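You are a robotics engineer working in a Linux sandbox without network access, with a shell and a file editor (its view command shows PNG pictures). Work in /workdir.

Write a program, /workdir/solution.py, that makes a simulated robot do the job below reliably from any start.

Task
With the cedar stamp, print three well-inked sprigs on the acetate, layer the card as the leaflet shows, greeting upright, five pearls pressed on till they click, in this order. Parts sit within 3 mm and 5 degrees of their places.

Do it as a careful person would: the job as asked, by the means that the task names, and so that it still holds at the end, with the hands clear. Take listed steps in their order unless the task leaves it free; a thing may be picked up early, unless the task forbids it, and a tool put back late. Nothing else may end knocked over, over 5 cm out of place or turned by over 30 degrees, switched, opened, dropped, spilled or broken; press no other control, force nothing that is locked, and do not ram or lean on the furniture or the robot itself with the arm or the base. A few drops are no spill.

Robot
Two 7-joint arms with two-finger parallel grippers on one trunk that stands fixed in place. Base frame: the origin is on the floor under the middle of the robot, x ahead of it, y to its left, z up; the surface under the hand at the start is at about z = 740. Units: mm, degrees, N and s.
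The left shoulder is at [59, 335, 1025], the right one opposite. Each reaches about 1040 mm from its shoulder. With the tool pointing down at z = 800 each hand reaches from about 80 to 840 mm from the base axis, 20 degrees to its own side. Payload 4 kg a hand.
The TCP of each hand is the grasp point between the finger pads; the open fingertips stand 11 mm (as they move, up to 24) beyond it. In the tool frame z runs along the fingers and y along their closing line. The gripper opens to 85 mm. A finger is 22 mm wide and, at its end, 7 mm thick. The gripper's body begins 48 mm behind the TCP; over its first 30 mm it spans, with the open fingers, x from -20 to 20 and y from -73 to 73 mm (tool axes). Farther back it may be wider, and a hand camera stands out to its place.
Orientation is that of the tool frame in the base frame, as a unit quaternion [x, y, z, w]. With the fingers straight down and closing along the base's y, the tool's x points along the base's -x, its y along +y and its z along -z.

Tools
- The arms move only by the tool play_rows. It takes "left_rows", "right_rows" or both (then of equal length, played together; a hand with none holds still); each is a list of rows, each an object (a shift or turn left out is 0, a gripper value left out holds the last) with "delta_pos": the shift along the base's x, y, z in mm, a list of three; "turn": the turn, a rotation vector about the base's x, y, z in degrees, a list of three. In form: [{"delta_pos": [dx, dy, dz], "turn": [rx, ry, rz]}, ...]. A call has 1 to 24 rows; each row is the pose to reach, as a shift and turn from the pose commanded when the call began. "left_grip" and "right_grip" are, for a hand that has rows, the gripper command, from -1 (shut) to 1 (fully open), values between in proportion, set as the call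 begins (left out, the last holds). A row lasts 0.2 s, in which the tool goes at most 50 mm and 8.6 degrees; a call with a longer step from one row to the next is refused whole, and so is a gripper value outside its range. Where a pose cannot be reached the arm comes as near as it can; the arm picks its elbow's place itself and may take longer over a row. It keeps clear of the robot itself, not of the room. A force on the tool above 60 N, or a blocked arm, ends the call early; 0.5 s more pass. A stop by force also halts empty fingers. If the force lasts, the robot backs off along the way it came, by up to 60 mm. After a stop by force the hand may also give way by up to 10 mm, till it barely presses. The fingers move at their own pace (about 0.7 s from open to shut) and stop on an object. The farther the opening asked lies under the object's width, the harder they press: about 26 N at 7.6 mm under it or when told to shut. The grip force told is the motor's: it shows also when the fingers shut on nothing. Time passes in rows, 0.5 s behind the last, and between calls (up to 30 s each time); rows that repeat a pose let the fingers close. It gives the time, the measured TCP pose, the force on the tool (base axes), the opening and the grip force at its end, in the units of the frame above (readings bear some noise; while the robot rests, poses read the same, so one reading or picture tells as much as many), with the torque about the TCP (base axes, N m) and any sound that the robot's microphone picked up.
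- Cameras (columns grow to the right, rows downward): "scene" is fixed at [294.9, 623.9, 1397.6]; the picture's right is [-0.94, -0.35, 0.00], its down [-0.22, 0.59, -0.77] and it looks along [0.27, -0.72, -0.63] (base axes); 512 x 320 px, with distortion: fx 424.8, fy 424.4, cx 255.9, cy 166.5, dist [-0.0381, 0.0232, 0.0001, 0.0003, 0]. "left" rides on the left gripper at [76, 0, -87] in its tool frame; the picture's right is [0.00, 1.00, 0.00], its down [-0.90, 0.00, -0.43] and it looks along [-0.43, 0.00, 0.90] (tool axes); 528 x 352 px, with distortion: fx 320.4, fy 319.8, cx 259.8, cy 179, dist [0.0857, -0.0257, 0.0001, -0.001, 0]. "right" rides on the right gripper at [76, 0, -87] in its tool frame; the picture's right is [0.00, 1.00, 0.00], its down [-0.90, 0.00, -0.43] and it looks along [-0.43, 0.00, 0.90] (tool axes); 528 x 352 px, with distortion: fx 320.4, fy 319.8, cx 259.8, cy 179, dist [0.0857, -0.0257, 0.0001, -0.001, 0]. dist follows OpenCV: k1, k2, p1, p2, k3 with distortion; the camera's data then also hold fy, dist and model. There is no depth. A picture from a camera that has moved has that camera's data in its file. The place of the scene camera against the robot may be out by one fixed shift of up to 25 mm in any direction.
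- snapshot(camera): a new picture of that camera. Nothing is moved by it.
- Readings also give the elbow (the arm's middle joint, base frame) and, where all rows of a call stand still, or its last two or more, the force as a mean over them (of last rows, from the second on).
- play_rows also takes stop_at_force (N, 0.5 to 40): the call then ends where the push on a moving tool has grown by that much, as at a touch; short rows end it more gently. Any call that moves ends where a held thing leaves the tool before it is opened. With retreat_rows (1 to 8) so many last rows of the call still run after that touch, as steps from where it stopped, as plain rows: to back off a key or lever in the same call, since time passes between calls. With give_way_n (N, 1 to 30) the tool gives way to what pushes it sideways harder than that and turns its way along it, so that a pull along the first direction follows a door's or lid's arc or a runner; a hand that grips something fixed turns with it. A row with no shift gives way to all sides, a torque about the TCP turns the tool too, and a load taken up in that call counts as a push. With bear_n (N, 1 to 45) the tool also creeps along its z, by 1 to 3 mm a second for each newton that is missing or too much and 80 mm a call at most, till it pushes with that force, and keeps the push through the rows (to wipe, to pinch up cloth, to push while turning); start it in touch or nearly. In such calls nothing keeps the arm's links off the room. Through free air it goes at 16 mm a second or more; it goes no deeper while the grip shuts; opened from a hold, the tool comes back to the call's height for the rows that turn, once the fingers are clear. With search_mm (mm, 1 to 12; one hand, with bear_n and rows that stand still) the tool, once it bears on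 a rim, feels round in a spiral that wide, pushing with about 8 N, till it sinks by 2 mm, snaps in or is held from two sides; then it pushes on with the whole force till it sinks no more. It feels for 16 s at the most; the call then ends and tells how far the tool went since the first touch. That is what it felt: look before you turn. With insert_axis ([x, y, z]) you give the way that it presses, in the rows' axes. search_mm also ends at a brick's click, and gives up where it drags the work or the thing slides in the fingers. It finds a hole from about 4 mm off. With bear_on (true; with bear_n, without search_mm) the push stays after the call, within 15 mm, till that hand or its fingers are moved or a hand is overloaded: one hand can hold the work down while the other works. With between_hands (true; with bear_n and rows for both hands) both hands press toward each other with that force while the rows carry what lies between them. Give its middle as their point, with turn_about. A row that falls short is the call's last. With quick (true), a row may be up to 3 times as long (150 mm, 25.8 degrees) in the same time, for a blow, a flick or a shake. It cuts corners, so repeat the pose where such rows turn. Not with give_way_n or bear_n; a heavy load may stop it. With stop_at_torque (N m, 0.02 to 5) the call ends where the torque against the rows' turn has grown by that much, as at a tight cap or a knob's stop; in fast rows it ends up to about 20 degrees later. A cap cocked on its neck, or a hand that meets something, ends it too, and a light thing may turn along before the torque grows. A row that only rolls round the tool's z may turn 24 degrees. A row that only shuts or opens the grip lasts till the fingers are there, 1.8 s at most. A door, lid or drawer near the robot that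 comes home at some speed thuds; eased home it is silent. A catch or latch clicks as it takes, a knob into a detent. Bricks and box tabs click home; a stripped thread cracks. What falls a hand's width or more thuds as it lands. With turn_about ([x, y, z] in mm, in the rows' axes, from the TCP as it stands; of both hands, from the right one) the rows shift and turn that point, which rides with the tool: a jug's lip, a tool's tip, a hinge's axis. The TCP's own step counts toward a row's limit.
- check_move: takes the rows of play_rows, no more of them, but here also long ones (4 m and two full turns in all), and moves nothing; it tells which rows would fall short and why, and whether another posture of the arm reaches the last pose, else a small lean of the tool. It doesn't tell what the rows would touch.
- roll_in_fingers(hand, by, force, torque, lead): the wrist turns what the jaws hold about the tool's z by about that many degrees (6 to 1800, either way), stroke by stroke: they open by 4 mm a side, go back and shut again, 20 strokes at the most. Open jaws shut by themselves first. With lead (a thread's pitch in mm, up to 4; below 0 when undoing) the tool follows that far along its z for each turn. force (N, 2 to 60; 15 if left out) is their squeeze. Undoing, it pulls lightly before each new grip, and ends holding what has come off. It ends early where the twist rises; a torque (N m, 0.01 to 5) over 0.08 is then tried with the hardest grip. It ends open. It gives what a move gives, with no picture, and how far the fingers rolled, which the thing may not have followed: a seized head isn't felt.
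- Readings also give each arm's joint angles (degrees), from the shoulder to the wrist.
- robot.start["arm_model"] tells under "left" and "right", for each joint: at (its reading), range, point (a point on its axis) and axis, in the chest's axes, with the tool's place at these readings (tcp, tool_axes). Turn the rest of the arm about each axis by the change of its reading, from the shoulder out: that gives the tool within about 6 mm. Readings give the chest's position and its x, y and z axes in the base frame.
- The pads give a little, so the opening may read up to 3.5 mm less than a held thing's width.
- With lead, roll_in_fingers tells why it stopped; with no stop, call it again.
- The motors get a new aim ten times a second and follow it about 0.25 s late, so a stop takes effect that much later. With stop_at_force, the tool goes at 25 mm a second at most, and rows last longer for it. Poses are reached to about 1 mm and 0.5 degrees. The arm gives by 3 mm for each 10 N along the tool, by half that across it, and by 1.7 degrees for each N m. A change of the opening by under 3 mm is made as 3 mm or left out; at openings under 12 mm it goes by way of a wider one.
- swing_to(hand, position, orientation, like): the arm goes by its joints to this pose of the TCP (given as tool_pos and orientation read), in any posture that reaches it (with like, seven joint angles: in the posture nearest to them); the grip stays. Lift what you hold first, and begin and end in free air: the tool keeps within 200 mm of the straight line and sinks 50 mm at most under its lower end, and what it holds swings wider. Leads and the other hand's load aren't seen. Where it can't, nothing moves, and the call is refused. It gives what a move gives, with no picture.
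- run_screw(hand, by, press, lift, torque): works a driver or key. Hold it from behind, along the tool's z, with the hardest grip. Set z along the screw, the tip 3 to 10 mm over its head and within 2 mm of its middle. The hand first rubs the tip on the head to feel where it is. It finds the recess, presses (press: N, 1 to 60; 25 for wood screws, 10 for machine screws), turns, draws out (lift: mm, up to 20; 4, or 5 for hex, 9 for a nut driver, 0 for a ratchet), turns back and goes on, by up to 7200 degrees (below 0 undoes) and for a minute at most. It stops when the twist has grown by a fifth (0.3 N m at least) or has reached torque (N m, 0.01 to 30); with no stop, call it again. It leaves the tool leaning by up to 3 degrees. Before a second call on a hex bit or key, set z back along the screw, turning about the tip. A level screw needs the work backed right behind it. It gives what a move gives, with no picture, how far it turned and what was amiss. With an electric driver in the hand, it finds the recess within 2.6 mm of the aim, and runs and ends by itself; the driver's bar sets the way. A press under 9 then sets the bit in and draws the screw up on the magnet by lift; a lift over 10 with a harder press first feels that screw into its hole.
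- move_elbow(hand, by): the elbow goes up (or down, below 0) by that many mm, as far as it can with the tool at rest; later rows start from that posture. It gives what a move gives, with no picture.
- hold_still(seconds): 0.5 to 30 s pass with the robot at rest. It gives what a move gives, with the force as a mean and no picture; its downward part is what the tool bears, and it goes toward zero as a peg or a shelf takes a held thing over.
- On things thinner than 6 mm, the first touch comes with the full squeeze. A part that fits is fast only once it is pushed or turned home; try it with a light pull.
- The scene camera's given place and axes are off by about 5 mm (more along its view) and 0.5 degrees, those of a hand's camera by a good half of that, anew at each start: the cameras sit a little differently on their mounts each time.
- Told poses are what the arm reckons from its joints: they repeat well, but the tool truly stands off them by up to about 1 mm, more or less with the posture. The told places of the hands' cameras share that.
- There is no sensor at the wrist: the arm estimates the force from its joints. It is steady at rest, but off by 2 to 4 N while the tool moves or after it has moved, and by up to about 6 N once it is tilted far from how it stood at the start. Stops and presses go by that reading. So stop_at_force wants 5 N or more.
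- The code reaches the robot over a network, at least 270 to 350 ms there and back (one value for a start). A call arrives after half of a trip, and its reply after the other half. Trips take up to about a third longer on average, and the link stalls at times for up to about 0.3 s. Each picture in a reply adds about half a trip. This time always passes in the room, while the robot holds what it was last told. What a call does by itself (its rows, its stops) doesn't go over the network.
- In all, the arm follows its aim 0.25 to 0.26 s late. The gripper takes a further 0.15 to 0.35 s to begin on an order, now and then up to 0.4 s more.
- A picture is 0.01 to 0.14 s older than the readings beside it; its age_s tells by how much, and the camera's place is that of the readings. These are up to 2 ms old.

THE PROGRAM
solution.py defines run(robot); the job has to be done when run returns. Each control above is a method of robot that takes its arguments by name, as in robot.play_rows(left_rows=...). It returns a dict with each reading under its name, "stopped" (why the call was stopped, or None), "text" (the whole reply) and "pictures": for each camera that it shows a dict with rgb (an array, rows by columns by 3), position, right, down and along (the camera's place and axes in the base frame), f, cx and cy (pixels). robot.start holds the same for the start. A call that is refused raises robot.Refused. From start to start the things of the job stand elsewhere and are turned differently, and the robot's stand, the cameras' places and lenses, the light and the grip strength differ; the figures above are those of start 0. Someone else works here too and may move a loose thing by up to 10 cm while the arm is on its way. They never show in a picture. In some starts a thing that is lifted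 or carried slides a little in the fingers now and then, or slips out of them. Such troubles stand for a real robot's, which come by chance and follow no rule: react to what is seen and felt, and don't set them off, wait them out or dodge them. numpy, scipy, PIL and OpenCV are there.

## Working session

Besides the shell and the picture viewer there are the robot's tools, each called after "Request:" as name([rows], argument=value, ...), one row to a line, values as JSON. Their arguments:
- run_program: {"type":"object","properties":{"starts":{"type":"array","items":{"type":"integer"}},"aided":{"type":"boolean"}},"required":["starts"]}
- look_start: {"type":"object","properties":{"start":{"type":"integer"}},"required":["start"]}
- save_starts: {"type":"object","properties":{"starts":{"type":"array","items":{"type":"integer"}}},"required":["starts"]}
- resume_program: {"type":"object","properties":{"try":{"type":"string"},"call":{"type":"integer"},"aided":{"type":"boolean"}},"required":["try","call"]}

Start 0 reads:
clock: 0.0
left_tool_pos: [481.2, 254.5, 1074.9]
left_orientation: [0.0, 1.0, 0.0, 0.002]
left_contact_force: [0.0, 0.0, 0.0]
left_ft_torque: [0.0, 0.0, 0.0]
left_grip_width: 85.3
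left_finger_force: 0.0
left_joint angles: [-13.5, 19.1, -33.7, 81.4, 10.6, 82.5, 159.9]
left_elbow: [189.0, 368.2, 1423.0]
right_tool_pos: [507.9, -193.0, 1034.0]
right_orientation: [0.0, 1.0, 0.0, 0.0]
right_contact_force: [0.0, 0.0, 0.0]
right_ft_torque: [0.0, 0.0, 0.0]
right_grip_width: 85.3
right_finger_force: 0.0
right_joint angles: [-11.8, 29.9, -47.8, 79.0, 22.0, 80.7, 144.2]
right_elbow: [259.1, -379.1, 1392.0]
chest position: [-0.0, -0.1, 1024.9]
chest axes: [[1.0, -0.0004, 0.0], [0.0004, 1.0, 0.0], [0.0, 0.0, 1.0]]
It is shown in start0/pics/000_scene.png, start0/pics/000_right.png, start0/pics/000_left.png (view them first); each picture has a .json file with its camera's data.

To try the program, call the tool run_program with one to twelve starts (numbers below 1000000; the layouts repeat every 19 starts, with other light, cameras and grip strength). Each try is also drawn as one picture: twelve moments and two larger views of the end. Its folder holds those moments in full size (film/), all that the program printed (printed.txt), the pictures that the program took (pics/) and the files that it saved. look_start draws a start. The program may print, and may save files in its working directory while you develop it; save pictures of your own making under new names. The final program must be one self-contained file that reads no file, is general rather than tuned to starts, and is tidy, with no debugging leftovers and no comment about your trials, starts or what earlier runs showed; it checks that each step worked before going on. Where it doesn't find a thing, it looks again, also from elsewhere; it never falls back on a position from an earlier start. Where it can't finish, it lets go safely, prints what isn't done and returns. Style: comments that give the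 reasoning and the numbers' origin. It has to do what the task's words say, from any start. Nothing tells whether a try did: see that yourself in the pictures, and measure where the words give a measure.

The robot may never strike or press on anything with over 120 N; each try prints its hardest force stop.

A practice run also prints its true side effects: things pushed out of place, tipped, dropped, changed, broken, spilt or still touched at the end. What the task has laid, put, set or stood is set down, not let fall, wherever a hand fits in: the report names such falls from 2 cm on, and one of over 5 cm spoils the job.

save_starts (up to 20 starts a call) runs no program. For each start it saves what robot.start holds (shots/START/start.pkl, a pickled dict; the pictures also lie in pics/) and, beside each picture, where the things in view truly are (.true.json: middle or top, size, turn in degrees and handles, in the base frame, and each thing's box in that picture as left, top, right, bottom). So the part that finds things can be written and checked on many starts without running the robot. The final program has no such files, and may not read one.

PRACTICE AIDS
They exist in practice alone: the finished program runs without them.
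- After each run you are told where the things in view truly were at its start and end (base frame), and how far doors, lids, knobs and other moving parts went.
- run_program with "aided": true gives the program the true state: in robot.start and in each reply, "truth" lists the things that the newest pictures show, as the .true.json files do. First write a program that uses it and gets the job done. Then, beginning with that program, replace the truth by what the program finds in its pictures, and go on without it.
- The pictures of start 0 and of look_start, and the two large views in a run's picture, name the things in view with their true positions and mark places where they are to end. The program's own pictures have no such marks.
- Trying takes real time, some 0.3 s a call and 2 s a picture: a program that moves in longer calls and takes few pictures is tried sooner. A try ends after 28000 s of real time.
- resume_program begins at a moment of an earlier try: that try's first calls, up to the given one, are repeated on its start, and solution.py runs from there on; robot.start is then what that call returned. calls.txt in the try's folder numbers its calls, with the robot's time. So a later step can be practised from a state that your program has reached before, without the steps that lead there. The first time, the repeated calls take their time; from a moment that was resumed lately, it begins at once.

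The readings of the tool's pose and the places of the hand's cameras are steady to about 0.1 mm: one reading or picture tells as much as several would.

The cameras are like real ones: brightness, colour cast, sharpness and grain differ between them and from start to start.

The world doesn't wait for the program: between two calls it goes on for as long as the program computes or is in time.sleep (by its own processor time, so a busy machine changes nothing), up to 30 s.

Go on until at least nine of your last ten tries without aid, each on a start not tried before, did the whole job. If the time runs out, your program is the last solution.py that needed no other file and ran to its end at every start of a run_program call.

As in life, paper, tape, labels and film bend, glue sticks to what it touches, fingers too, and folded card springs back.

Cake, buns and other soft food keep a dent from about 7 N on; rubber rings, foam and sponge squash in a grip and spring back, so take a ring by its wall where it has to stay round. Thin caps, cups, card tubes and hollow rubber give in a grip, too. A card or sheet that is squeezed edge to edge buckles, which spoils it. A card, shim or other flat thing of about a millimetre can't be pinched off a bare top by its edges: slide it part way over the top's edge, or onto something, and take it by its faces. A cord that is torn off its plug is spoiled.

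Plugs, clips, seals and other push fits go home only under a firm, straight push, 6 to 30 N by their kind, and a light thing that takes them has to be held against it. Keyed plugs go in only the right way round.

```bash
cd /workdir; ls -laR . | head -50; cat start0/pics/*.json; nproc; python3 -c "import cv2, scipy, numpy; print(cv2.__version__, scipy.__version__, numpy.__version__)"
```

```text
.:
total 16
drwxr-xr-x  4 agent agent 4096 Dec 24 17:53 .
drwxr-xr-x 22 root  root  4096 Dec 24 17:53 ..
drwxr-xr-x  2 agent agent 4096 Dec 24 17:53 pics
drwxr-xr-x  3 agent agent 4096 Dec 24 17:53 start0

./pics:
total 8
drwxr-xr-x 2 agent agent 4096 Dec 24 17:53 .
drwxr-xr-x 4 agent agent 4096 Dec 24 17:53 ..

./start0:
total 12
drwxr-xr-x 3 agent agent 4096 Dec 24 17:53 .
drwxr-xr-x 4 agent agent 4096 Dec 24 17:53 ..
drwxr-xr-x 2 agent agent 4096 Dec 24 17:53 pics

./start0/pics:
total 764
drwxr-xr-x 2 agent agent   4096 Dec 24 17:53 .
drwxr-xr-x 3 agent agent   4096 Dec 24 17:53 ..
-rw-r--r-- 1 agent agent    271 Jan  1  1970 000_left.json
-rw-r--r-- 1 agent agent 226592 Jan  1  1970 000_left.png
-rw-r--r-- 1 agent agent    274 Jan  1  1970 000_right.json
-rw-r--r-- 1 agent agent 254358 Jan  1  1970 000_right.png
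-rw-r--r-- 1 agent agent    274 Jan  1  1970 000_scene.json
-rw-r--r-- 1 agent agent 270837 Jan  1  1970 000_scene.png
{"position": [404.8, 255.1, 1161.0], "right": [-0.0005, 1.0, 0.0003], "down": [0.9017, 0.0003, 0.4326], "along": [0.4326, 0.0004, -0.9017], "f": 320.4, "cx": 259.8, "cy": 179.0, "fy": 319.8, "dist": [0.0857, -0.0257, 0.0001, -0.001, 0], "model": "radial", "age_s": 0.037}{"position": [433.1, -193.6, 1121.1], "right": [-0.0001, 1.0, -0.0002], "down": [0.9032, 0.0001, 0.4292], "along": [0.4292, -0.0002, -0.9032], "f": 320.4, "cx": 259.8, "cy": 179.0, "fy": 319.8, "dist": [0.0857, -0.0257, 0.0001, -0.001, 0], "model": "radial", "age_s": 0.054}{"position": [294.9, 623.9, 1397.6], "right": [-0.9358, -0.3524, 0.0], "down": [-0.223, 0.5922, -0.7743], "along": [0.2729, -0.7246, -0.6328], "f": 424.8, "cx": 255.9, "cy": 166.5, "fy": 424.4, "dist": [-0.0381, 0.0232, 0.0001, 0.0003, 0], "model": "radial", "age_s": 0.093}2
4.12.0 1.16.1 2.3.5
```

View /workdir/start0/pics/000_scene.png

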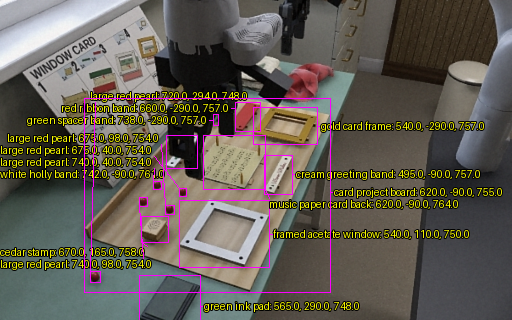

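View /workdir/start0/pics/000_right.png

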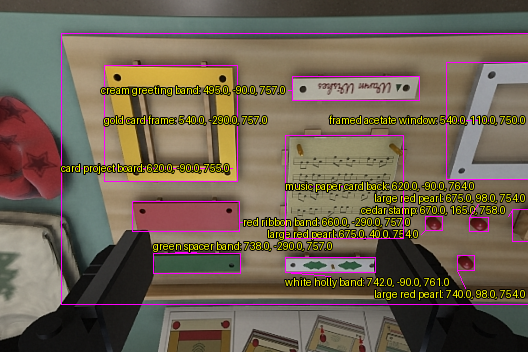

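View /workdir/start0/pics/000_left.png

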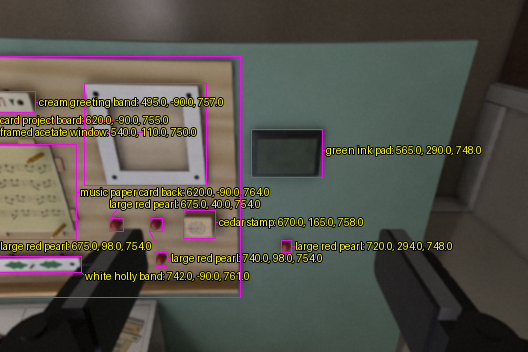

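Request:
save_starts(starts=[0,1,2,3,4,5,6,7,8,9,10,11,12,13,14,15,16,17,18])

```text
shots/0: start.pkl, pics/000_scene.true.json, pics/000_right.true.json, pics/000_left.true.json
shots/1: start.pkl, pics/000_scene.true.json, pics/000_right.true.json, pics/000_left.true.json
shots/2: start.pkl, pics/000_scene.true.json, pics/000_right.true.json, pics/000_left.true.json
shots/3: start.pkl, pics/000_scene.true.json, pics/000_right.true.json, pics/000_left.true.json
shots/4: start.pkl, pics/000_scene.true.json, pics/000_right.true.json, pics/000_left.true.json
shots/5: start.pkl, pics/000_scene.true.json, pics/000_right.true.json, pics/000_left.true.json
shots/6: start.pkl, pics/000_scene.true.json, pics/000_right.true.json, pics/000_left.true.json
shots/7: start.pkl, pics/000_scene.true.json, pics/000_right.true.json, pics/000_left.true.json
shots/8: start.pkl, pics/000_scene.true.json, pics/000_right.true.json, pics/000_left.true.json
shots/9: start.pkl, pics/000_scene.true.json, pics/000_right.true.json, pics/000_left.true.json
shots/10: start.pkl, pics/000_scene.true.json, pics/000_right.true.json, pics/000_left.true.json
shots/11: start.pkl, pics/000_scene.true.json, pics/000_right.true.json, pics/000_left.true.json
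shots/12: start.pkl, pics/000_scene.true.json, pics/000_right.true.json, pics/000_left.true.json
shots/13: start.pkl, pics/000_scene.true.json, pics/000_right.true.json, pics/000_left.true.json
shots/14: start.pkl, pics/000_scene.true.json, pics/000_right.true.json, pics/000_left.true.json
shots/15: start.pkl, pics/000_scene.true.json, pics/000_right.true.json, pics/000_left.true.json
shots/16: start.pkl, pics/000_scene.true.json, pics/000_right.true.json, pics/000_left.true.json
shots/17: start.pkl, pics/000_scene.true.json, pics/000_right.true.json, pics/000_left.true.json
shots/18: start.pkl, pics/000_scene.true.json, pics/000_right.true.json, pics/000_left.true.json
```

```bash
cd /workdir; ls -R shots/0; cat shots/0/pics/000_right.true.json; echo; cat shots/0/pics/000_scene.true.json; echo; python3 -c "
import pickle
d=pickle.load(open('shots/0/start.pkl','rb'))
for k,v in d.items():
    if k=='pictures':
        for c,p in v.items(): print(c,{a:(b.shape if a=='rgb' else b) for a,b in p.items()})
    else: print(k,v)
"
```

```text
shots/0:
pics
start.pkl

shots/0/pics:
000_left.json
000_left.png
000_left.true.json
000_right.json
000_right.png
000_right.true.json
000_scene.json
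000_scene.png
000_scene.true.json
{"time_s": 0.0, "things": [{"name": "cedar stamp", "centre": [670.0, 165.0, 758.0], "size": [40.0, 36.0, 24.0], "yaw": -90.0, "tilt": 0, "foot_top_z": [746.0, 770.0], "box": [512, 209, 533, 241]}, {"name": "framed acetate window", "centre": [540.0, 110.0, 750.0], "size": [135.0, 135.0, 9.0], "yaw": -90.0, "tilt": 0, "foot_top_z": [746.0, 755.0], "box": [446, 62, 534, 179]}, {"name": "red ribbon band", "centre": [660.0, -290.0, 757.0], "size": [135.0, 42.0, 5.0], "yaw": -90.0, "tilt": 0, "foot_top_z": [755.0, 760.0], "box": [132, 201, 239, 231]}, {"name": "green spacer band", "centre": [738.0, -290.0, 757.0], "size": [135.0, 30.0, 5.0], "yaw": -90.0, "tilt": 0, "foot_top_z": [755.0, 760.0], "box": [153, 253, 240, 273]}, {"name": "gold card frame", "centre": [540.0, -290.0, 757.0], "size": [135.0, 135.0, 4.0], "yaw": -90.0, "tilt": 0, "foot_top_z": [755.0, 759.0], "box": [104, 65, 237, 181]}, {"name": "cream greeting band", "centre": [495.0, -90.0, 757.0], "size": [135.0, 23.0, 4.0], "yaw": -90.0, "tilt": 0, "foot_top_z": [755.0, 759.0], "box": [292, 76, 419, 100]}, {"name": "white holly band", "centre": [742.0, -90.0, 761.0], "size": [135.0, 23.0, 12.0], "yaw": -90.0, "tilt": 0, "foot_top_z": [755.0, 767.0], "box": [285, 257, 375, 272]}, {"name": "large red pearl", "centre": [740.0, 40.0, 754.0], "size": [16.0, 16.0, 16.0], "yaw": -90.0, "tilt": 0, "foot_top_z": [746.0, 762.0]}, {"name": "large red pearl", "centre": [675.0, 40.0, 754.0], "size": [16.0, 16.0, 16.0], "yaw": -90.0, "tilt": 0, "foot_top_z": [746.0, 762.0], "box": [425, 216, 442, 230]}, {"name": "large red pearl", "centre": [740.0, 98.0, 754.0], "size": [16.0, 16.0, 16.0], "yaw": -90.0, "tilt": 0, "foot_top_z": [746.0, 762.0], "box": [457, 255, 474, 270]}, {"name": "large red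 pearl", "centre": [675.0, 98.0, 754.0], "size": [16.0, 16.0, 16.0], "yaw": -90.0, "tilt": 0, "foot_top_z": [746.0, 762.0], "box": [469, 217, 488, 231]}, {"name": "large red pearl", "centre": [720.0, 294.0, 748.0], "size": [16.0, 16.0, 16.0], "yaw": 62.0, "tilt": 0, "foot_top_z": [740.0, 756.0]}, {"name": "music paper card back", "centre": [620.0, -90.0, 764.0], "size": [135.0, 135.0, 36.0], "yaw": -90.0, "tilt": 0, "foot_top_z": [746.0, 782.0], "box": [285, 135, 403, 238]}, {"name": "card project board", "centre": [620.0, -90.0, 755.0], "size": [620.0, 350.0, 30.0], "yaw": -90.0, "tilt": 0, "foot_top_z": [740.0, 770.0], "box": [61, 33, 535, 304]}, {"name": "green ink pad", "centre": [565.0, 290.0, 748.0], "size": [96.0, 68.0, 16.0], "yaw": -90.0, "tilt": 0, "foot_top_z": [740.0, 755.0]}]}
{"time_s": 0.0, "things": [{"name": "cedar stamp", "centre": [670.0, 165.0, 758.0], "size": [40.0, 36.0, 24.0], "yaw": -90.0, "tilt": 0, "foot_top_z": [746.0, 770.0], "box": [141, 216, 168, 242]}, {"name": "framed acetate window", "centre": [540.0, 110.0, 750.0], "size": [135.0, 135.0, 9.0], "yaw": -90.0, "tilt": 0, "foot_top_z": [746.0, 755.0], "box": [179, 200, 269, 267]}, {"name": "red ribbon band", "centre": [660.0, -290.0, 757.0], "size": [135.0, 42.0, 5.0], "yaw": -90.0, "tilt": 0, "foot_top_z": [755.0, 760.0], "box": [235, 102, 260, 131]}, {"name": "green spacer band", "centre": [738.0, -290.0, 757.0], "size": [135.0, 30.0, 5.0], "yaw": -90.0, "tilt": 0, "foot_top_z": [755.0, 760.0], "box": [213, 114, 218, 125]}, {"name": "gold card frame", "centre": [540.0, -290.0, 757.0], "size": [135.0, 135.0, 4.0], "yaw": -90.0, "tilt": 0, "foot_top_z": [755.0, 759.0], "box": [253, 107, 317, 144]}, {"name": "cream greeting band", "centre": [495.0, -90.0, 757.0], "size": [135.0, 23.0, 4.0], "yaw":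 -90.0, "tilt": 0, "foot_top_z": [755.0, 759.0], "box": [264, 155, 292, 194]}, {"name": "white holly band", "centre": [742.0, -90.0, 761.0], "size": [135.0, 23.0, 12.0], "yaw": -90.0, "tilt": 0, "foot_top_z": [755.0, 767.0], "box": [166, 135, 197, 168]}, {"name": "large red pearl", "centre": [740.0, 40.0, 754.0], "size": [16.0, 16.0, 16.0], "yaw": -90.0, "tilt": 0, "foot_top_z": [746.0, 762.0], "box": [153, 181, 161, 189]}, {"name": "large red pearl", "centre": [675.0, 40.0, 754.0], "size": [16.0, 16.0, 16.0], "yaw": -90.0, "tilt": 0, "foot_top_z": [746.0, 762.0], "box": [179, 188, 186, 196]}, {"name": "large red pearl", "centre": [740.0, 98.0, 754.0], "size": [16.0, 16.0, 16.0], "yaw": -90.0, "tilt": 0, "foot_top_z": [746.0, 762.0], "box": [139, 197, 147, 206]}, {"name": "large red pearl", "centre": [675.0, 98.0, 754.0], "size": [16.0, 16.0, 16.0], "yaw": -90.0, "tilt": 0, "foot_top_z": [746.0, 762.0], "box": [165, 205, 174, 214]}, {"name": "large red pearl", "centre": [720.0, 294.0, 748.0], "size": [16.0, 16.0, 16.0], "yaw": 62.0, "tilt": 0, "foot_top_z": [740.0, 756.0], "box": [90, 271, 100, 282]}, {"name": "music paper card back", "centre": [620.0, -90.0, 764.0], "size": [135.0, 135.0, 36.0], "yaw": -90.0, "tilt": 0, "foot_top_z": [746.0, 782.0], "box": [203, 135, 265, 189]}, {"name": "card project board", "centre": [620.0, -90.0, 755.0], "size": [620.0, 350.0, 30.0], "yaw": -90.0, "tilt": 0, "foot_top_z": [740.0, 770.0], "box": [84, 98, 330, 292]}, {"name": "green ink pad", "centre": [565.0, 290.0, 748.0], "size": [96.0, 68.0, 16.0], "yaw": -90.0, "tilt": 0, "foot_top_z": [740.0, 755.0], "box": [139, 275, 200, 333]}]}
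stopped None
text clock: 0.0
left_tool_pos: [481.2, 254.5, 1074.9]
left_orientation: [0.0, 1.0, 0.0, 0.002]
left_contact_force: [0.0, 0.0, 0.0]
left_ft_torque: [0.0, 0.0, 0.0]
left_grip_width: 85.3
left_finger_force: 0.0
left_joint angles: [-13.5, 19.1, -33.7, 81.4, 10.6, 82.5, 159.9]
left_elbow: [189.0, 368.2, 1423.0]
right_tool_pos: [507.9, -193.0, 1034.0]
right_orientation: [0.0, 1.0, 0.0, 0.0]
right_contact_force: [0.0, 0.0, 0.0]
right_ft_torque: [0.0, 0.0, 0.0]
right_grip_width: 85.3
right_finger_force: 0.0
right_joint angles: [-11.8, 29.9, -47.8, 79.0, 22.0, 80.7, 144.2]
right_elbow: [259.1, -379.1, 1392.0]
chest position: [-0.0, -0.1, 1024.9]
chest axes: [[1.0, -0.0004, 0.0], [0.0004, 1.0, 0.0], [0.0, 0.0, 1.0]]
clock 0.0
left_tool_pos [481.2, 254.5, 1074.9]
left_orientation [0.0, 1.0, 0.0, 0.002]
left_contact_force [0.0, 0.0, 0.0]
left_ft_torque [0.0, 0.0, 0.0]
left_grip_width 85.3
left_finger_force 0.0
left_joint angles [-13.5, 19.1, -33.7, 81.4, 10.6, 82.5, 159.9]
left_elbow [189.0, 368.2, 1423.0]
right_tool_pos [507.9, -193.0, 1034.0]
right_orientation [0.0, 1.0, 0.0, 0.0]
right_contact_force [0.0, 0.0, 0.0]
right_ft_torque [0.0, 0.0, 0.0]
right_grip_width 85.3
right_finger_force 0.0
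right_joint angles [-11.8, 29.9, -47.8, 79.0, 22.0, 80.7, 144.2]
right_elbow [259.1, -379.1, 1392.0]
chest position [-0.0, -0.1, 1024.9]
chest axes [[1.0, -0.0004, 0.0], [0.0004, 1.0, 0.0], [0.0, 0.0, 1.0]]
scene {'position': array([ 294.9,  623.9, 1397.6]), 'right': array([-0.9358, -0.3524,  0.    ]), 'down': array([-0.223 ,  0.5922, -0.7743]), 'along': array([ 0.2729, -0.7246, -0.6328]), 'f': 424.8, 'cx': 255.9, 'cy': 166.5, 'fy': 424.4, 'dist': array([-0.0381,  0.0232,  0.0001,  0.0003,  0.    ]), 'model': 'radial', 'age_s': 0.093, 'rgb': (320, 512, 3)}
right {'position': array([ 433.1, -193.6, 1121.1]), 'right': array([-1.e-04,  1.e+00, -2.e-04]), 'down': array([9.032e-01, 1.000e-04, 4.292e-01]), 'along': array([ 4.292e-01, -2.000e-04, -9.032e-01]), 'f': 320.4, 'cx': 259.8, 'cy': 179.0, 'fy': 319.8, 'dist': array([ 0.0857, -0.0257,  0.0001, -0.001 ,  0.    ]), 'model': 'radial', 'age_s': 0.054, 'rgb': (352, 528, 3)}
left {'position': array([ 404.8,  255.1, 1161. ]), 'right': array([-5.e-04,  1.e+00,  3.e-04]), 'down': array([9.017e-01, 3.000e-04, 4.326e-01]), 'along': array([ 4.326e-01,  4.000e-04, -9.017e-01]), 'f': 320.4, 'cx': 259.8, 'cy': 179.0, 'fy': 319.8, 'dist': array([ 0.0857, -0.0257,  0.0001, -0.001 ,  0.    ]), 'model': 'radial', 'age_s': 0.037, 'rgb': (352, 528, 3)}
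arm_model {'left': {'at': [-13.5, 19.13, -33.68, 81.39, 10.63, 82.47, 159.93], 'range': [[-175.0, 175.0], [-126.0, 126.0], [-175.0, 175.0], [2.0, 145.0], [-175.0, 175.0], [-117.0, 117.0], [-175.0, 175.0]], 'point': [[60.0, 330.0, -128.4], [58.7, 335.2, 0.0], [124.3, 357.5, 198.8], [189.3, 367.7, 398.7], [381.5, 290.8, 373.1], [480.1, 254.6, 359.5], [480.6, 254.5, 192.1]], 'axis': [[0.0, 0.0, -1.0], [-0.2334, 0.9724, 0.0], [0.3187, 0.0765, 0.9448], [0.3152, 0.9315, -0.1817], [0.9316, -0.3402, -0.1282], [0.3432, 0.9393, 0.0012], [0.0031, 0.0002, -1.0]], 'slides': [False, False, False, False, False, False, False], 'tcp': [481.0, 254.5, 50.0], 'tool_axes': [[-1.0, 0.0, -0.0031], [0.0, 1.0, 0.0002], [0.0031, 0.0002, -1.0]]}, 'right': {'at': [-11.75, 29.87, -47.84, 78.96, 21.96, 80.69, 144.24], 'range': [[-175.0, 175.0], [-126.0, 126.0], [-175.0, 175.0], [2.0, 145.0], [-175.0, 175.0], [-117.0, 117.0], [-175.0, 175.0]], 'point': [[60.0, -330.0, -128.4], [58.9, -335.3, 0.0], [160.2, -362.8, 182.4], [259.6, -379.2, 367.2], [423.4, -254.0, 335.8], [508.1, -192.8, 318.6], [508.0, -192.6, 151.2]], 'axis': [[0.0, 0.0, 1.0], [0.2037, 0.979, 0.0], [-0.4875, 0.1014, -0.8672], [-0.4926, 0.7881, 0.3691], [-0.8009, -0.5765, 0.162], [-0.5842, 0.8116, 0.0002], [0.0003, 0.0, 1.0]], 'slides': [False, False, False, False, False, False, False], 'tcp': [507.9, -192.6, 9.1], 'tool_axes': [[-1.0, 0.0002, 0.0003], [0.0002, 1.0, 0.0], [-0.0003, 0.0, -1.0]]}}
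```

```bash
cd /workdir; cat > summ.py <<'E'
import json,glob,pickle
for s in range(19):
    th={}
    for c in ['scene','left','right']:
        for t in json.load(open(f'shots/{s}/pics/000_{c}.true.json'))['things']:
            th[(t['name'],tuple(t['centre']))]=t
    d=pickle.load(open(f'shots/{s}/start.pkl','rb'))
    print('---',s,d['left_tool_pos'],d['right_tool_pos'],d['pictures']['scene']['position'],d['chest position'])
    for k in sorted(th):
        t=th[k]; print('  ',t['name'],t['centre'],t['size'],t['yaw'],t['tilt'],t['foot_top_z'],{a:b for a,b in t.items() if a not in ('name','centre','size','yaw','tilt','foot_top_z','box')} or '')
E
python3 summ.py | head -150
python3 - <<'E'
from PIL import Image
for c in ['scene','left','right']:
    ims=[Image.open(f'/workdir/shots/{s}/pics/000_{c}.png') for s in range(19)]
    w,h=ims[0].size
    for part in range(2):
        M=Image.new('RGB',(w*3,h*3+(h if part else 0)))
        for i,im in enumerate(ims[part*9:part*9+9+part]):
            M.paste(im,((i%3)*w,(i//3)*h))
        M.save(f'/workdir/pics/m_{c}{part}.png')
E
```

```text
--- 0 [481.2, 254.5, 1074.9] [507.9, -193.0, 1034.0] [ 294.9  623.9 1397.6] [-0.0, -0.1, 1024.9]
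   card project board [620.0, -90.0, 755.0] [620.0, 350.0, 30.0] -90.0 0 [740.0, 770.0] 
   cedar stamp [670.0, 165.0, 758.0] [40.0, 36.0, 24.0] -90.0 0 [746.0, 770.0] 
   cream greeting band [495.0, -90.0, 757.0] [135.0, 23.0, 4.0] -90.0 0 [755.0, 759.0] 
   framed acetate window [540.0, 110.0, 750.0] [135.0, 135.0, 9.0] -90.0 0 [746.0, 755.0] 
   gold card frame [540.0, -290.0, 757.0] [135.0, 135.0, 4.0] -90.0 0 [755.0, 759.0] 
   green ink pad [565.0, 290.0, 748.0] [96.0, 68.0, 16.0] -90.0 0 [740.0, 755.0] 
   green spacer band [738.0, -290.0, 757.0] [135.0, 30.0, 5.0] -90.0 0 [755.0, 760.0] 
   large red pearl [675.0, 40.0, 754.0] [16.0, 16.0, 16.0] -90.0 0 [746.0, 762.0] 
   large red pearl [675.0, 98.0, 754.0] [16.0, 16.0, 16.0] -90.0 0 [746.0, 762.0] 
   large red pearl [720.0, 294.0, 748.0] [16.0, 16.0, 16.0] 62.0 0 [740.0, 756.0] 
   large red pearl [740.0, 40.0, 754.0] [16.0, 16.0, 16.0] -90.0 0 [746.0, 762.0] 
   large red pearl [740.0, 98.0, 754.0] [16.0, 16.0, 16.0] -90.0 0 [746.0, 762.0] 
   music paper card back [620.0, -90.0, 764.0] [135.0, 135.0, 36.0] -90.0 0 [746.0, 782.0] 
   red ribbon band [660.0, -290.0, 757.0] [135.0, 42.0, 5.0] -90.0 0 [755.0, 760.0] 
   white holly band [742.0, -90.0, 761.0] [135.0, 23.0, 12.0] -90.0 0 [755.0, 767.0] 
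--- 1 [486.3, 242.9, 1034.1] [520.8, -156.7, 992.5] [ 269.7  757.7 1061.2] [-0.1, -0.0, 1024.9]
   card leaflet [914.0, -98.0, 873.0] [420.0, 193.0, 265.0] -92.0 0 [740.0, 1005.0] 
   card project board [620.0, -90.0, 755.0] [620.0, 350.0, 30.0] -90.0 0 [740.0, 770.0] 
   cedar stamp [670.0, 165.0, 758.0] [40.0, 36.0, 24.0] -90.0 0 [746.0, 770.0] 
   cream greeting band [495.0, -90.0, 757.0] [135.0, 23.0, 4.0] -90.0 0 [755.0, 759.0] 
   framed acetate window [540.0, 110.0, 750.0] [135.0, 135.0, 9.0] -90.0 0 [746.0, 755.0] 
   gold card frame [540.0, -290.0, 757.0] [135.0, 135.0, 4.0] -90.0 0 [755.0, 759.0] 
   green ink pad [565.0, 290.0, 748.0] [96.0, 68.0, 16.0] -90.0 0 [740.0, 755.0] 
   green spacer band [738.0, -290.0, 757.0] [135.0, 30.0, 5.0] -90.0 0 [755.0, 760.0] 
   large red pearl [675.0, 40.0, 754.0] [16.0, 16.0, 16.0] -90.0 0 [746.0, 762.0] 
   large red pearl [675.0, 98.0, 754.0] [16.0, 16.0, 16.0] -90.0 0 [746.0, 762.0] 
   large red pearl [699.0, 294.0, 748.0] [16.0, 16.0, 16.0] -145.0 0 [740.0, 756.0] 
   large red pearl [740.0, 40.0, 754.0] [16.0, 16.0, 16.0] -90.0 0 [746.0, 762.0] 
   large red pearl [740.0, 98.0, 754.0] [16.0, 16.0, 16.0] -90.0 0 [746.0, 762.0] 
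   music paper card back [620.0, -90.0, 764.0] [135.0, 135.0, 36.0] -90.0 0 [746.0, 782.0] 
   red ribbon band [660.0, -290.0, 757.0] [135.0, 42.0, 5.0] -90.0 0 [755.0, 760.0] 
   white holly band [742.0, -90.0, 761.0] [135.0, 23.0, 12.0] -90.0 0 [755.0, 767.0] 
--- 2 [467.6, 365.1, 1032.2] [448.2, -100.2, 1085.0] [ 321.8  831.6 1113.8] [0.1, -0.2, 1024.8]
   card project board [620.0, 60.0, 755.0] [620.0, 350.0, 30.0] -90.0 0 [740.0, 770.0] 
   cedar stamp [670.0, 315.0, 758.0] [40.0, 36.0, 24.0] -90.0 0 [746.0, 770.0] 
   cream greeting band [495.0, 60.0, 757.0] [135.0, 23.0, 4.0] -90.0 0 [755.0, 759.0] 
   framed acetate window [540.0, 260.0, 750.0] [135.0, 135.0, 9.0] -90.0 0 [746.0, 755.0] 
   gold card frame [540.0, -140.0, 757.0] [135.0, 135.0, 4.0] -90.0 0 [755.0, 759.0] 
   green ink pad [565.0, 440.0, 748.0] [96.0, 68.0, 16.0] -90.0 0 [740.0, 755.0] 
   green spacer band [738.0, -140.0, 757.0] [135.0, 30.0, 5.0] -90.0 0 [755.0, 760.0] 
   large red pearl [675.0, 190.0, 754.0] [16.0, 16.0, 16.0] -90.0 0 [746.0, 762.0] 
   large red pearl [675.0, 248.0, 754.0] [16.0, 16.0, 16.0] -90.0 0 [746.0, 762.0] 
   large red pearl [740.0, 190.0, 754.0] [16.0, 16.0, 16.0] -90.0 0 [746.0, 762.0] 
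   large red pearl [740.0, 248.0, 754.0] [16.0, 16.0, 16.0] -90.0 0 [746.0, 762.0] 
   large red pearl [740.0, 306.0, 754.0] [16.0, 16.0, 16.0] -90.0 0 [746.0, 762.0] 
   music paper card back [620.0, 60.0, 764.0] [135.0, 135.0, 36.0] -90.0 0 [746.0, 782.0] 
   red ribbon band [660.0, -140.0, 757.0] [135.0, 42.0, 5.0] -90.0 0 [755.0, 760.0] 
   white holly band [717.0, 84.0, 757.0] [135.0, 23.0, 12.0] -86.0 4 [746.0, 768.0] 
--- 3 [477.9, 405.7, 1043.3] [531.6, -112.6, 1020.6] [ 274.6  812.9 1237.1] [-0.1, 0.0, 1025.0]
   card project board [620.0, 60.0, 755.0] [620.0, 350.0, 30.0] -90.0 0 [740.0, 770.0] 
   cedar stamp [670.0, 315.0, 758.0] [40.0, 36.0, 24.0] -90.0 0 [746.0, 770.0] 
   cream greeting band [495.0, 60.0, 757.0] [135.0, 23.0, 4.0] -90.0 0 [755.0, 759.0] 
   framed acetate window [540.0, 260.0, 750.0] [135.0, 135.0, 9.0] -90.0 0 [746.0, 755.0] 
   gold card frame [540.0, -140.0, 757.0] [135.0, 135.0, 4.0] -90.0 0 [755.0, 759.0] 
   green ink pad [565.0, 440.0, 748.0] [96.0, 68.0, 16.0] -90.0 0 [740.0, 755.0] 
   green spacer band [738.0, -140.0, 757.0] [135.0, 30.0, 5.0] -90.0 0 [755.0, 760.0] 
   large red pearl [675.0, 190.0, 754.0] [16.0, 16.0, 16.0] -90.0 0 [746.0, 762.0] 
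   large red pearl [675.0, 248.0, 754.0] [16.0, 16.0, 16.0] -90.0 0 [746.0, 762.0] 
   large red pearl [740.0, 190.0, 754.0] [16.0, 16.0, 16.0] -90.0 0 [746.0, 762.0] 
   large red pearl [740.0, 248.0, 754.0] [16.0, 16.0, 16.0] -90.0 0 [746.0, 762.0] 
   large red pearl [740.0, 306.0, 754.0] [16.0, 16.0, 16.0] -90.0 0 [746.0, 762.0] 
   music paper card back [620.0, 60.0, 764.0] [135.0, 135.0, 36.0] -90.0 0 [746.0, 782.0] Traceback (most recent call last):
  File "/workdir/summ.py", line 10, in <module>
    t=th[k]; print('  ',t['name'],t['centre'],t['size'],t['yaw'],t['tilt'],t['foot_top_z'],{a:b for a,b in t.items() if a not in ('name','centre','size','yaw','tilt','foot_top_z','box')} or '')
                                              ~^^^^^^^^
KeyError: 'size'
```

View /workdir/pics/m_scene0.png

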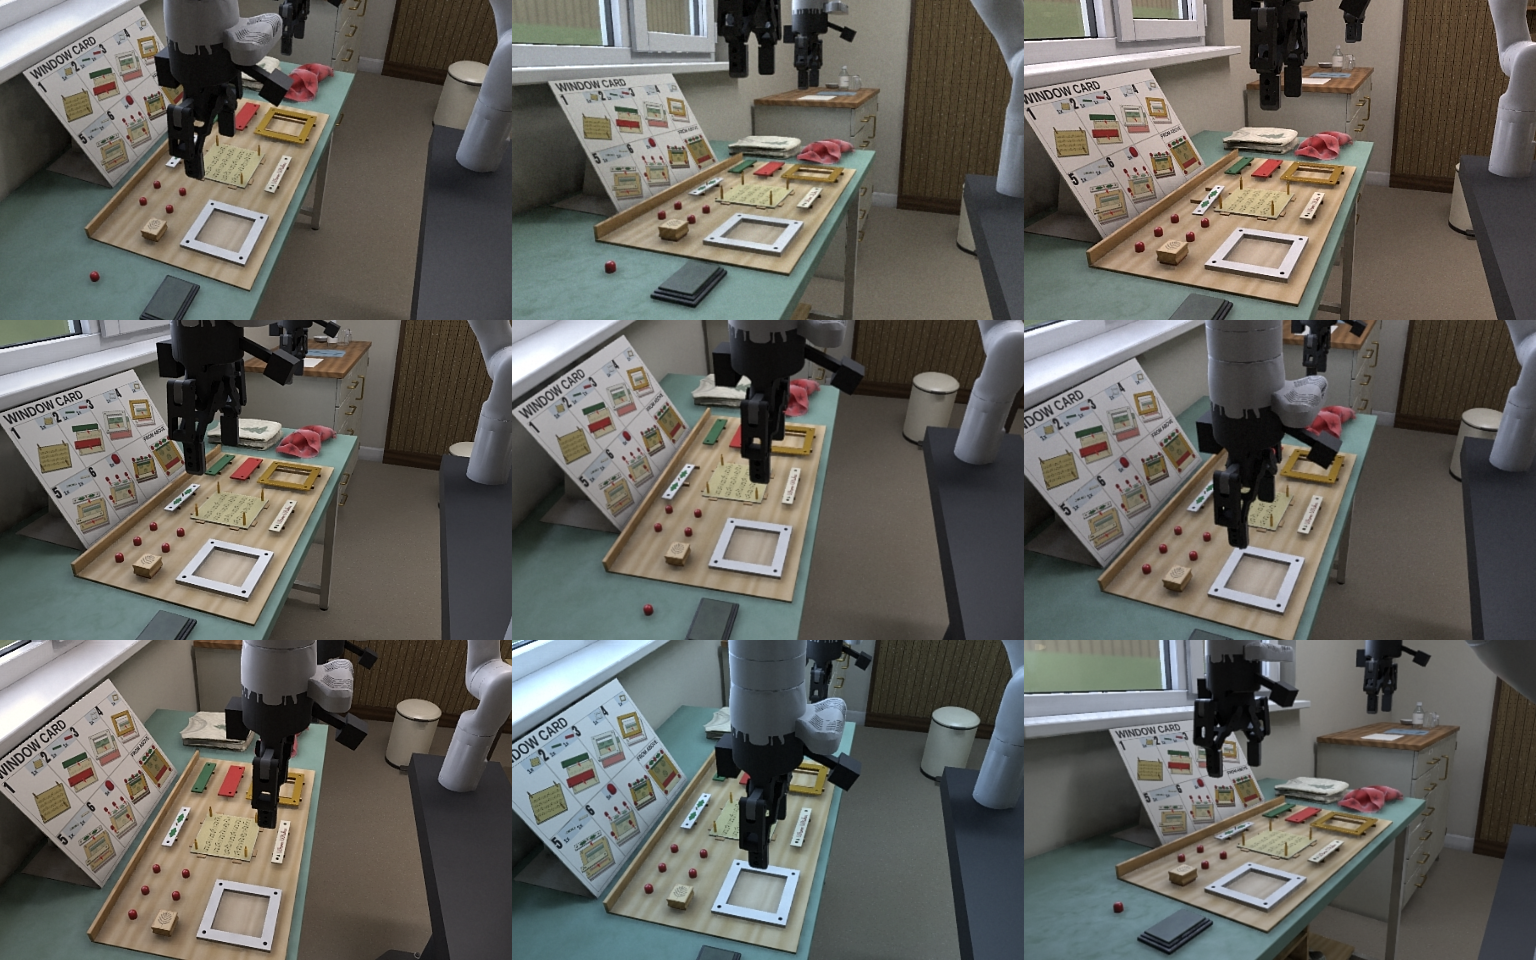

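View /workdir/pics/m_right0.png

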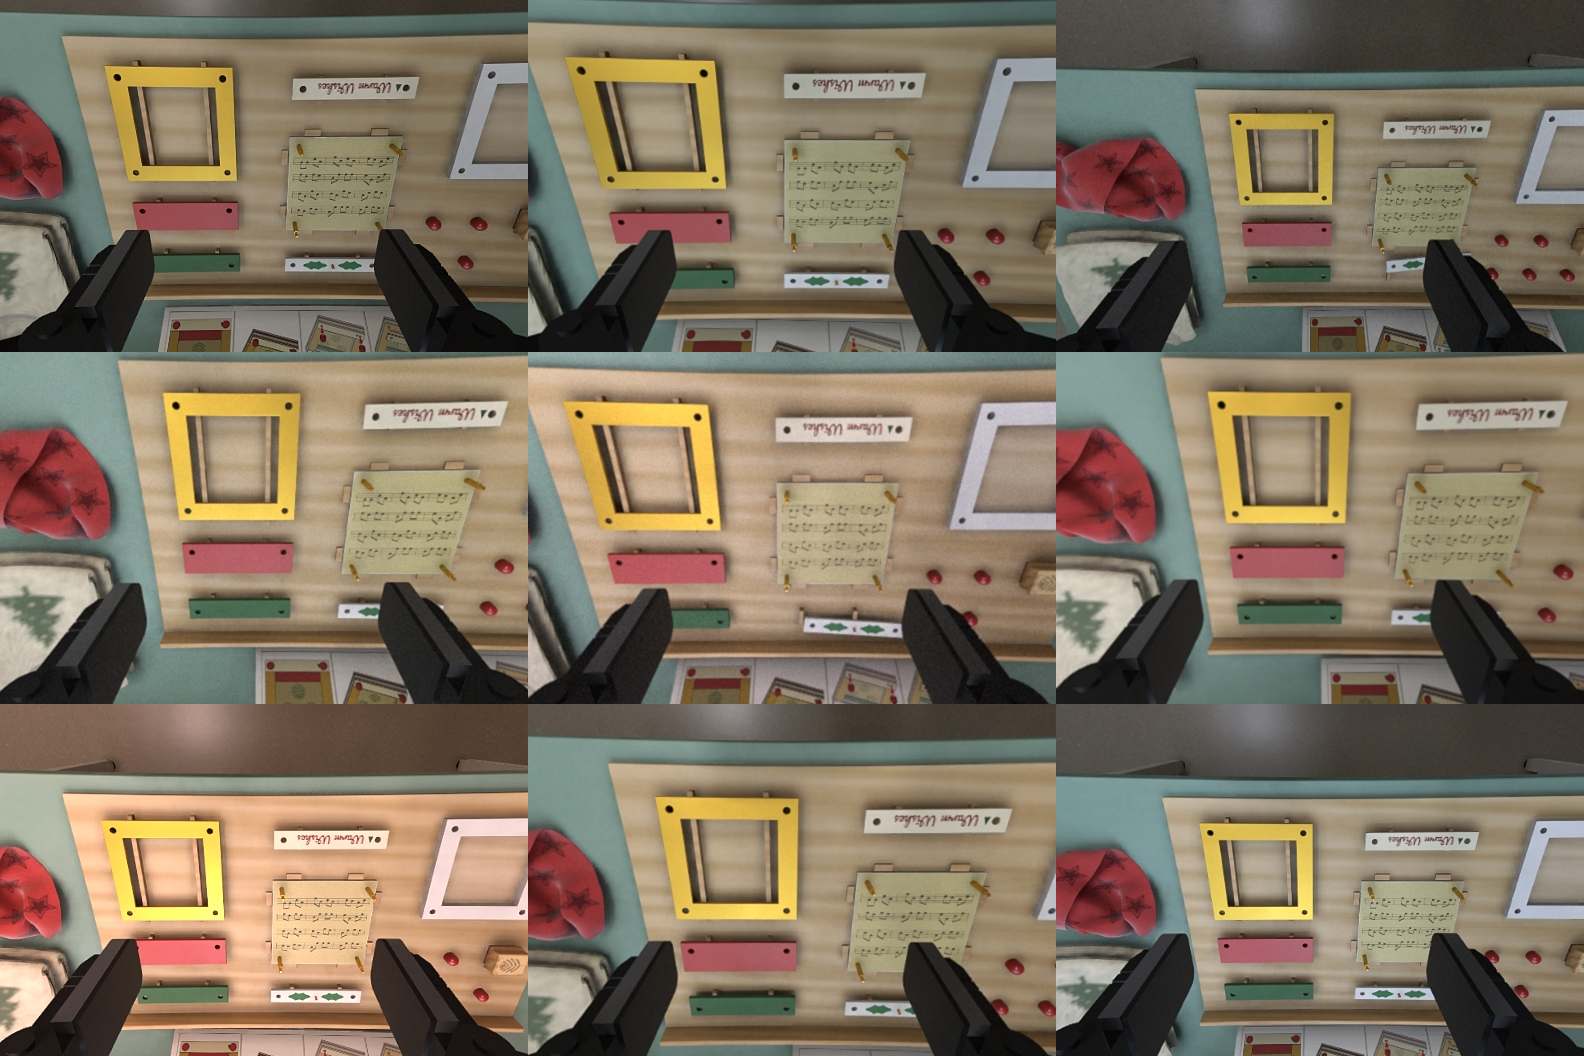

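```bash
cd /workdir; cat > summ.py <<'E'
import json,glob,pickle,sys
import numpy as np
ref=None
for s in map(int,sys.argv[1:]):
    th={}
    for c in ['scene','left','right']:
        for t in json.load(open(f'shots/{s}/pics/000_{c}.true.json'))['things']:
            if 'size' not in t: print('  ??',t); continue
            th[(t['name'],tuple(t['centre']))]=t
    d=pickle.load(open(f'shots/{s}/start.pkl','rb'))
    b=[t for t in th.values() if 'board' in t['name']][0]
    print('---',s,'board',b['centre'],b['yaw'],'L',d['left_tool_pos'],'R',d['right_tool_pos'])
    rel={(t['name'],tuple(np.round(np.array(t['centre'])-b['centre']).tolist()),t['yaw'],t['tilt'],tuple(t['size'])) for t in th.values()}
    if ref is None: ref=rel|{('large red pearl',(120.,246.,-1.),-90.,0,(16.,16.,16.))}
    for r in sorted(rel-ref): print('    ',r)
E
python3 summ.py $(seq 0 18)
```

```text
--- 0 board [620.0, -90.0, 755.0] -90.0 L [481.2, 254.5, 1074.9] R [507.9, -193.0, 1034.0]
--- 1 board [620.0, -90.0, 755.0] -90.0 L [486.3, 242.9, 1034.1] R [520.8, -156.7, 992.5]
     ('card leaflet', (294.0, -8.0, 118.0), -92.0, 0, (420.0, 193.0, 265.0))
     ('large red pearl', (79.0, 384.0, -7.0), -145.0, 0, (16.0, 16.0, 16.0))
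--- 2 board [620.0, 60.0, 755.0] -90.0 L [467.6, 365.1, 1032.2] R [448.2, -100.2, 1085.0]
     ('white holly band', (97.0, 24.0, 2.0), -86.0, 4, (135.0, 23.0, 12.0))
  ?? {'name': 'red napkin', 'centre': [564.0, -395.0, 757.0], 'corners': [[513.0, -535.0, 742.0], [630.0, -298.0, 745.0], [548.0, -292.0, 743.0], [492.0, -513.0, 746.0]], 'top_z': 792.0, 'own_corners': [[630.0, -298.0, 745.0], [587.0, -364.0, 740.0], [487.0, -490.0, 741.0], [609.0, -383.0, 778.0]], 'lies_open': 0.28, 'box': [275, 105, 337, 139]}
  ?? {'name': 'red napkin', 'centre': [564.0, -395.0, 757.0], 'corners': [[513.0, -535.0, 742.0], [630.0, -298.0, 745.0], [548.0, -292.0, 743.0], [492.0, -513.0, 746.0]], 'top_z': 792.0, 'own_corners': [[630.0, -298.0, 745.0], [587.0, -364.0, 740.0], [487.0, -490.0, 741.0], [609.0, -383.0, 778.0]], 'lies_open': 0.28}
  ?? {'name': 'red napkin', 'centre': [564.0, -395.0, 757.0], 'corners': [[513.0, -535.0, 742.0], [630.0, -298.0, 745.0], [548.0, -292.0, 743.0], [492.0, -513.0, 746.0]], 'top_z': 792.0, 'own_corners': [[630.0, -298.0, 745.0], [587.0, -364.0, 740.0], [487.0, -490.0, 741.0], [609.0, -383.0, 778.0]], 'lies_open': 0.28, 'box': [-16, 73, 110, 187]}
--- 3 board [620.0, 60.0, 755.0] -90.0 L [477.9, 405.7, 1043.3] R [531.6, -112.6, 1020.6]
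--- 4 board [620.0, -90.0, 755.0] -90.0 L [474.7, 264.4, 1074.0] R [523.1, -146.6, 1012.8]
     ('card leaflet', (288.0, 0.0, 118.0), -90.0, 0, (420.0, 193.0, 265.0))
     ('large red pearl', (59.0, 375.0, -7.0), -27.0, 0, (16.0, 16.0, 16.0))
     ('white holly band', (133.0, 35.0, 6.0), 86.0, 0, (135.0, 23.0, 12.0))
  ?? {'name': 'red napkin', 'centre': [564.0, -395.0, 757.0], 'corners': [[513.0, -535.0, 742.0], [630.0, -297.0, 745.0], [548.0, -292.0, 743.0], [492.0, -513.0, 746.0]], 'top_z': 792.0, 'own_corners': [[630.0, -297.0, 745.0], [587.0, -364.0, 740.0], [488.0, -490.0, 741.0], [609.0, -383.0, 778.0]], 'lies_open': 0.28, 'box': [280, 86, 332, 119]}
  ?? {'name': 'red napkin', 'centre': [564.0, -395.0, 757.0], 'corners': [[513.0, -535.0, 742.0], [630.0, -297.0, 745.0], [548.0, -292.0, 743.0], [492.0, -513.0, 746.0]], 'top_z': 792.0, 'own_corners': [[630.0, -297.0, 745.0], [587.0, -364.0, 740.0], [488.0, -490.0, 741.0], [609.0, -383.0, 778.0]], 'lies_open': 0.28}
  ?? {'name': 'red napkin', 'centre': [564.0, -395.0, 757.0], 'corners': [[513.0, -535.0, 742.0], [630.0, -297.0, 745.0], [548.0, -292.0, 743.0], [492.0, -513.0, 746.0]], 'top_z': 792.0, 'own_corners': [[630.0, -297.0, 745.0], [587.0, -364.0, 740.0], [488.0, -490.0, 741.0], [609.0, -383.0, 778.0]], 'lies_open': 0.28, 'box': [-16, 73, 99, 192]}
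--- 5 board [620.0, 60.0, 755.0] -90.0 L [488.8, 393.2, 995.7] R [533.3, -104.4, 1005.5]
--- 6 board [620.0, 10.0, 755.0] -90.0 L [481.1, 252.7, 1077.5] R [453.6, -76.9, 1045.9]
  ?? {'name': 'red napkin', 'centre': [564.0, -545.0, 757.0], 'corners': [[513.0, -685.0, 742.0], [629.0, -448.0, 745.0], [548.0, -442.0, 743.0], [491.0, -663.0, 746.0]], 'top_z': 792.0, 'own_corners': [[629.0, -448.0, 745.0], [587.0, -514.0, 740.0], [487.0, -640.0, 741.0], [609.0, -533.0, 778.0]], 'lies_open': 0.28}
  ?? {'name': 'red napkin', 'centre': [564.0, -545.0, 757.0], 'corners': [[513.0, -685.0, 742.0], [629.0, -448.0, 745.0], [548.0, -442.0, 743.0], [491.0, -663.0, 746.0]], 'top_z': 792.0, 'own_corners': [[629.0, -448.0, 745.0], [587.0, -514.0, 740.0], [487.0, -640.0, 741.0], [609.0, -533.0, 778.0]], 'lies_open': 0.28}
  ?? {'name': 'red napkin', 'centre': [564.0, -545.0, 757.0], 'corners': [[513.0, -685.0, 742.0], [629.0, -448.0, 745.0], [548.0, -442.0, 743.0], [491.0, -663.0, 746.0]], 'top_z': 792.0, 'own_corners': [[629.0, -448.0, 745.0], [587.0, -514.0, 740.0], [487.0, -640.0, 741.0], [609.0, -533.0, 778.0]], 'lies_open': 0.28, 'box': [-15, 125, 77, 237]}
--- 7 board [620.0, -90.0, 755.0] -90.0 L [480.8, 251.9, 1018.0] R [491.6, -231.7, 983.3]
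--- 8 board [620.0, 10.0, 755.0] -90.0 L [508.5, 303.7, 993.1] R [443.2, -122.4, 1054.9]
     ('large red pearl', (73.0, 385.0, -7.0), 14.0, 0, (16.0, 16.0, 16.0))
--- 9 board [620.0, -90.0, 755.0] -90.0 L [496.6, 222.5, 1033.0] R [425.9, -174.2, 1083.8]
     ('large red pearl', (45.0, 380.0, -7.0), 66.0, 0, (16.0, 16.0, 16.0))
  ?? {'name': 'red napkin', 'centre': [564.0, -495.0, 757.0], 'corners': [[513.0, -635.0, 742.0], [629.0, -398.0, 745.0], [548.0, -392.0, 743.0], [491.0, -613.0, 746.0]], 'top_z': 792.0, 'own_corners': [[629.0, -398.0, 745.0], [587.0, -464.0, 740.0], [487.0, -590.0, 741.0], [609.0, -483.0, 778.0]], 'lies_open': 0.28, 'box': [276, 165, 339, 190]}
  ?? {'name': 'red napkin', 'centre': [564.0, -495.0, 757.0], 'corners': [[513.0, -635.0, 742.0], [629.0, -398.0, 745.0], [548.0, -392.0, 743.0], [491.0, -613.0, 746.0]], 'top_z': 792.0, 'own_corners': [[629.0, -398.0, 745.0], [587.0, -464.0, 740.0], [487.0, -590.0, 741.0], [609.0, -483.0, 778.0]], 'lies_open': 0.28}
  ?? {'name': 'red napkin', 'centre': [564.0, -495.0, 757.0], 'corners': [[513.0, -635.0, 742.0], [629.0, -398.0, 745.0], [548.0, -392.0, 743.0], [491.0, -613.0, 746.0]], 'top_z': 792.0, 'own_corners': [[629.0, -398.0, 745.0], [587.0, -464.0, 740.0], [487.0, -590.0, 741.0], [609.0, -483.0, 778.0]], 'lies_open': 0.28, 'box': [-15, 95, 103, 199]}
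--- 10 board [620.0, -40.0, 755.0] -90.0 L [504.5, 295.8, 1078.1] R [506.7, -196.4, 1038.5]
  ?? {'name': 'red napkin', 'centre': [564.0, -445.0, 757.0], 'corners': [[513.0, -585.0, 742.0], [629.0, -348.0, 745.0], [548.0, -342.0, 743.0], [491.0, -563.0, 746.0]], 'top_z': 792.0, 'own_corners': [[629.0, -348.0, 745.0], [587.0, -414.0, 740.0], [487.0, -540.0, 741.0], [609.0, -433.0, 778.0]], 'lies_open': 0.28, 'box': [264, 142, 320, 172]}
  ?? {'name': 'red napkin', 'centre': [564.0, -445.0, 757.0], 'corners': [[513.0, -585.0, 742.0], [629.0, -348.0, 745.0], [548.0, -342.0, 743.0], [491.0, -563.0, 746.0]], 'top_z': 792.0, 'own_corners': [[629.0, -348.0, 745.0], [587.0, -414.0, 740.0], [487.0, -540.0, 741.0], [609.0, -433.0, 778.0]], 'lies_open': 0.28}
  ?? {'name': 'red napkin', 'centre': [564.0, -445.0, 757.0], 'corners': [[513.0, -585.0, 742.0], [629.0, -348.0, 745.0], [548.0, -342.0, 743.0], [491.0, -563.0, 746.0]], 'top_z': 792.0, 'own_corners': [[629.0, -348.0, 745.0], [587.0, -414.0, 740.0], [487.0, -540.0, 741.0], [609.0, -433.0, 778.0]], 'lies_open': 0.28, 'box': [-15, 150, 99, 243]}
--- 11 board [620.0, 10.0, 755.0] -90.0 L [443.7, 314.4, 1043.2] R [443.0, -121.9, 1036.5]
--- 12 board [620.0, 10.0, 755.0] -90.0 L [504.0, 372.7, 1058.2] R [447.5, -106.7, 1068.2]
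     ('large red pearl', (186.0, 340.0, -7.0), 162.0, 0, (16.0, 16.0, 16.0))
     ('white holly band', (70.0, -100.0, -3.0), -1.0, 0, (135.0, 23.0, 12.0))
--- 13 board [620.0, -40.0, 755.0] -90.0 L [476.9, 260.5, 1085.7] R [529.8, -119.5, 981.6]
     ('card leaflet', (298.0, 8.0, 118.0), -92.0, 0, (420.0, 193.0, 265.0))
     ('large red pearl', (83.0, 342.0, -7.0), 35.0, 0, (16.0, 16.0, 16.0))
  ?? {'name': 'red napkin', 'centre': [564.0, -395.0, 757.0], 'corners': [[513.0, -535.0, 742.0], [630.0, -298.0, 745.0], [548.0, -292.0, 743.0], [492.0, -513.0, 746.0]], 'top_z': 792.0, 'own_corners': [[630.0, -298.0, 745.0], [587.0, -364.0, 740.0], [487.0, -490.0, 741.0], [609.0, -383.0, 778.0]], 'lies_open': 0.28, 'box': [296, 80, 344, 120]}
  ?? {'name': 'red napkin', 'centre': [564.0, -395.0, 757.0], 'corners': [[513.0, -535.0, 742.0], [630.0, -298.0, 745.0], [548.0, -292.0, 743.0], [492.0, -513.0, 746.0]], 'top_z': 792.0, 'own_corners': [[630.0, -298.0, 745.0], [587.0, -364.0, 740.0], [487.0, -490.0, 741.0], [609.0, -383.0, 778.0]], 'lies_open': 0.28}
  ?? {'name': 'red napkin', 'centre': [564.0, -395.0, 757.0], 'corners': [[513.0, -535.0, 742.0], [630.0, -298.0, 745.0], [548.0, -292.0, 743.0], [492.0, -513.0, 746.0]], 'top_z': 792.0, 'own_corners': [[630.0, -298.0, 745.0], [587.0, -364.0, 740.0], [487.0, -490.0, 741.0], [609.0, -383.0, 778.0]], 'lies_open': 0.28, 'box': [-15, 141, 93, 236]}
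--- 14 board [620.0, 60.0, 755.0] -90.0 L [460.1, 290.1, 1032.5] R [454.6, -70.0, 1040.2]
--- 15 board [620.0, -40.0, 755.0] -90.0 L [548.9, 302.9, 981.7] R [529.4, -122.0, 1028.1]
     ('card leaflet', (298.0, 23.0, 118.0), -89.0, 0, (420.0, 193.0, 265.0))
     ('white holly band', (110.0, 38.0, 6.0), -98.0, 0, (135.0, 23.0, 12.0))
--- 16 board [620.0, -40.0, 755.0] -90.0 L [498.5, 216.4, 1014.9] R [426.4, -173.0, 1081.7]
--- 17 board [620.0, -90.0, 755.0] -90.0 L [509.2, 277.3, 1044.3] R [429.7, -163.5, 1082.7]
     ('large red pearl', (79.0, 379.0, -7.0), -104.0, 0, (16.0, 16.0, 16.0))
--- 18 board [620.0, 60.0, 755.0] -90.0 L [453.2, 382.1, 1062.8] R [375.3, -24.9, 1072.9]
```

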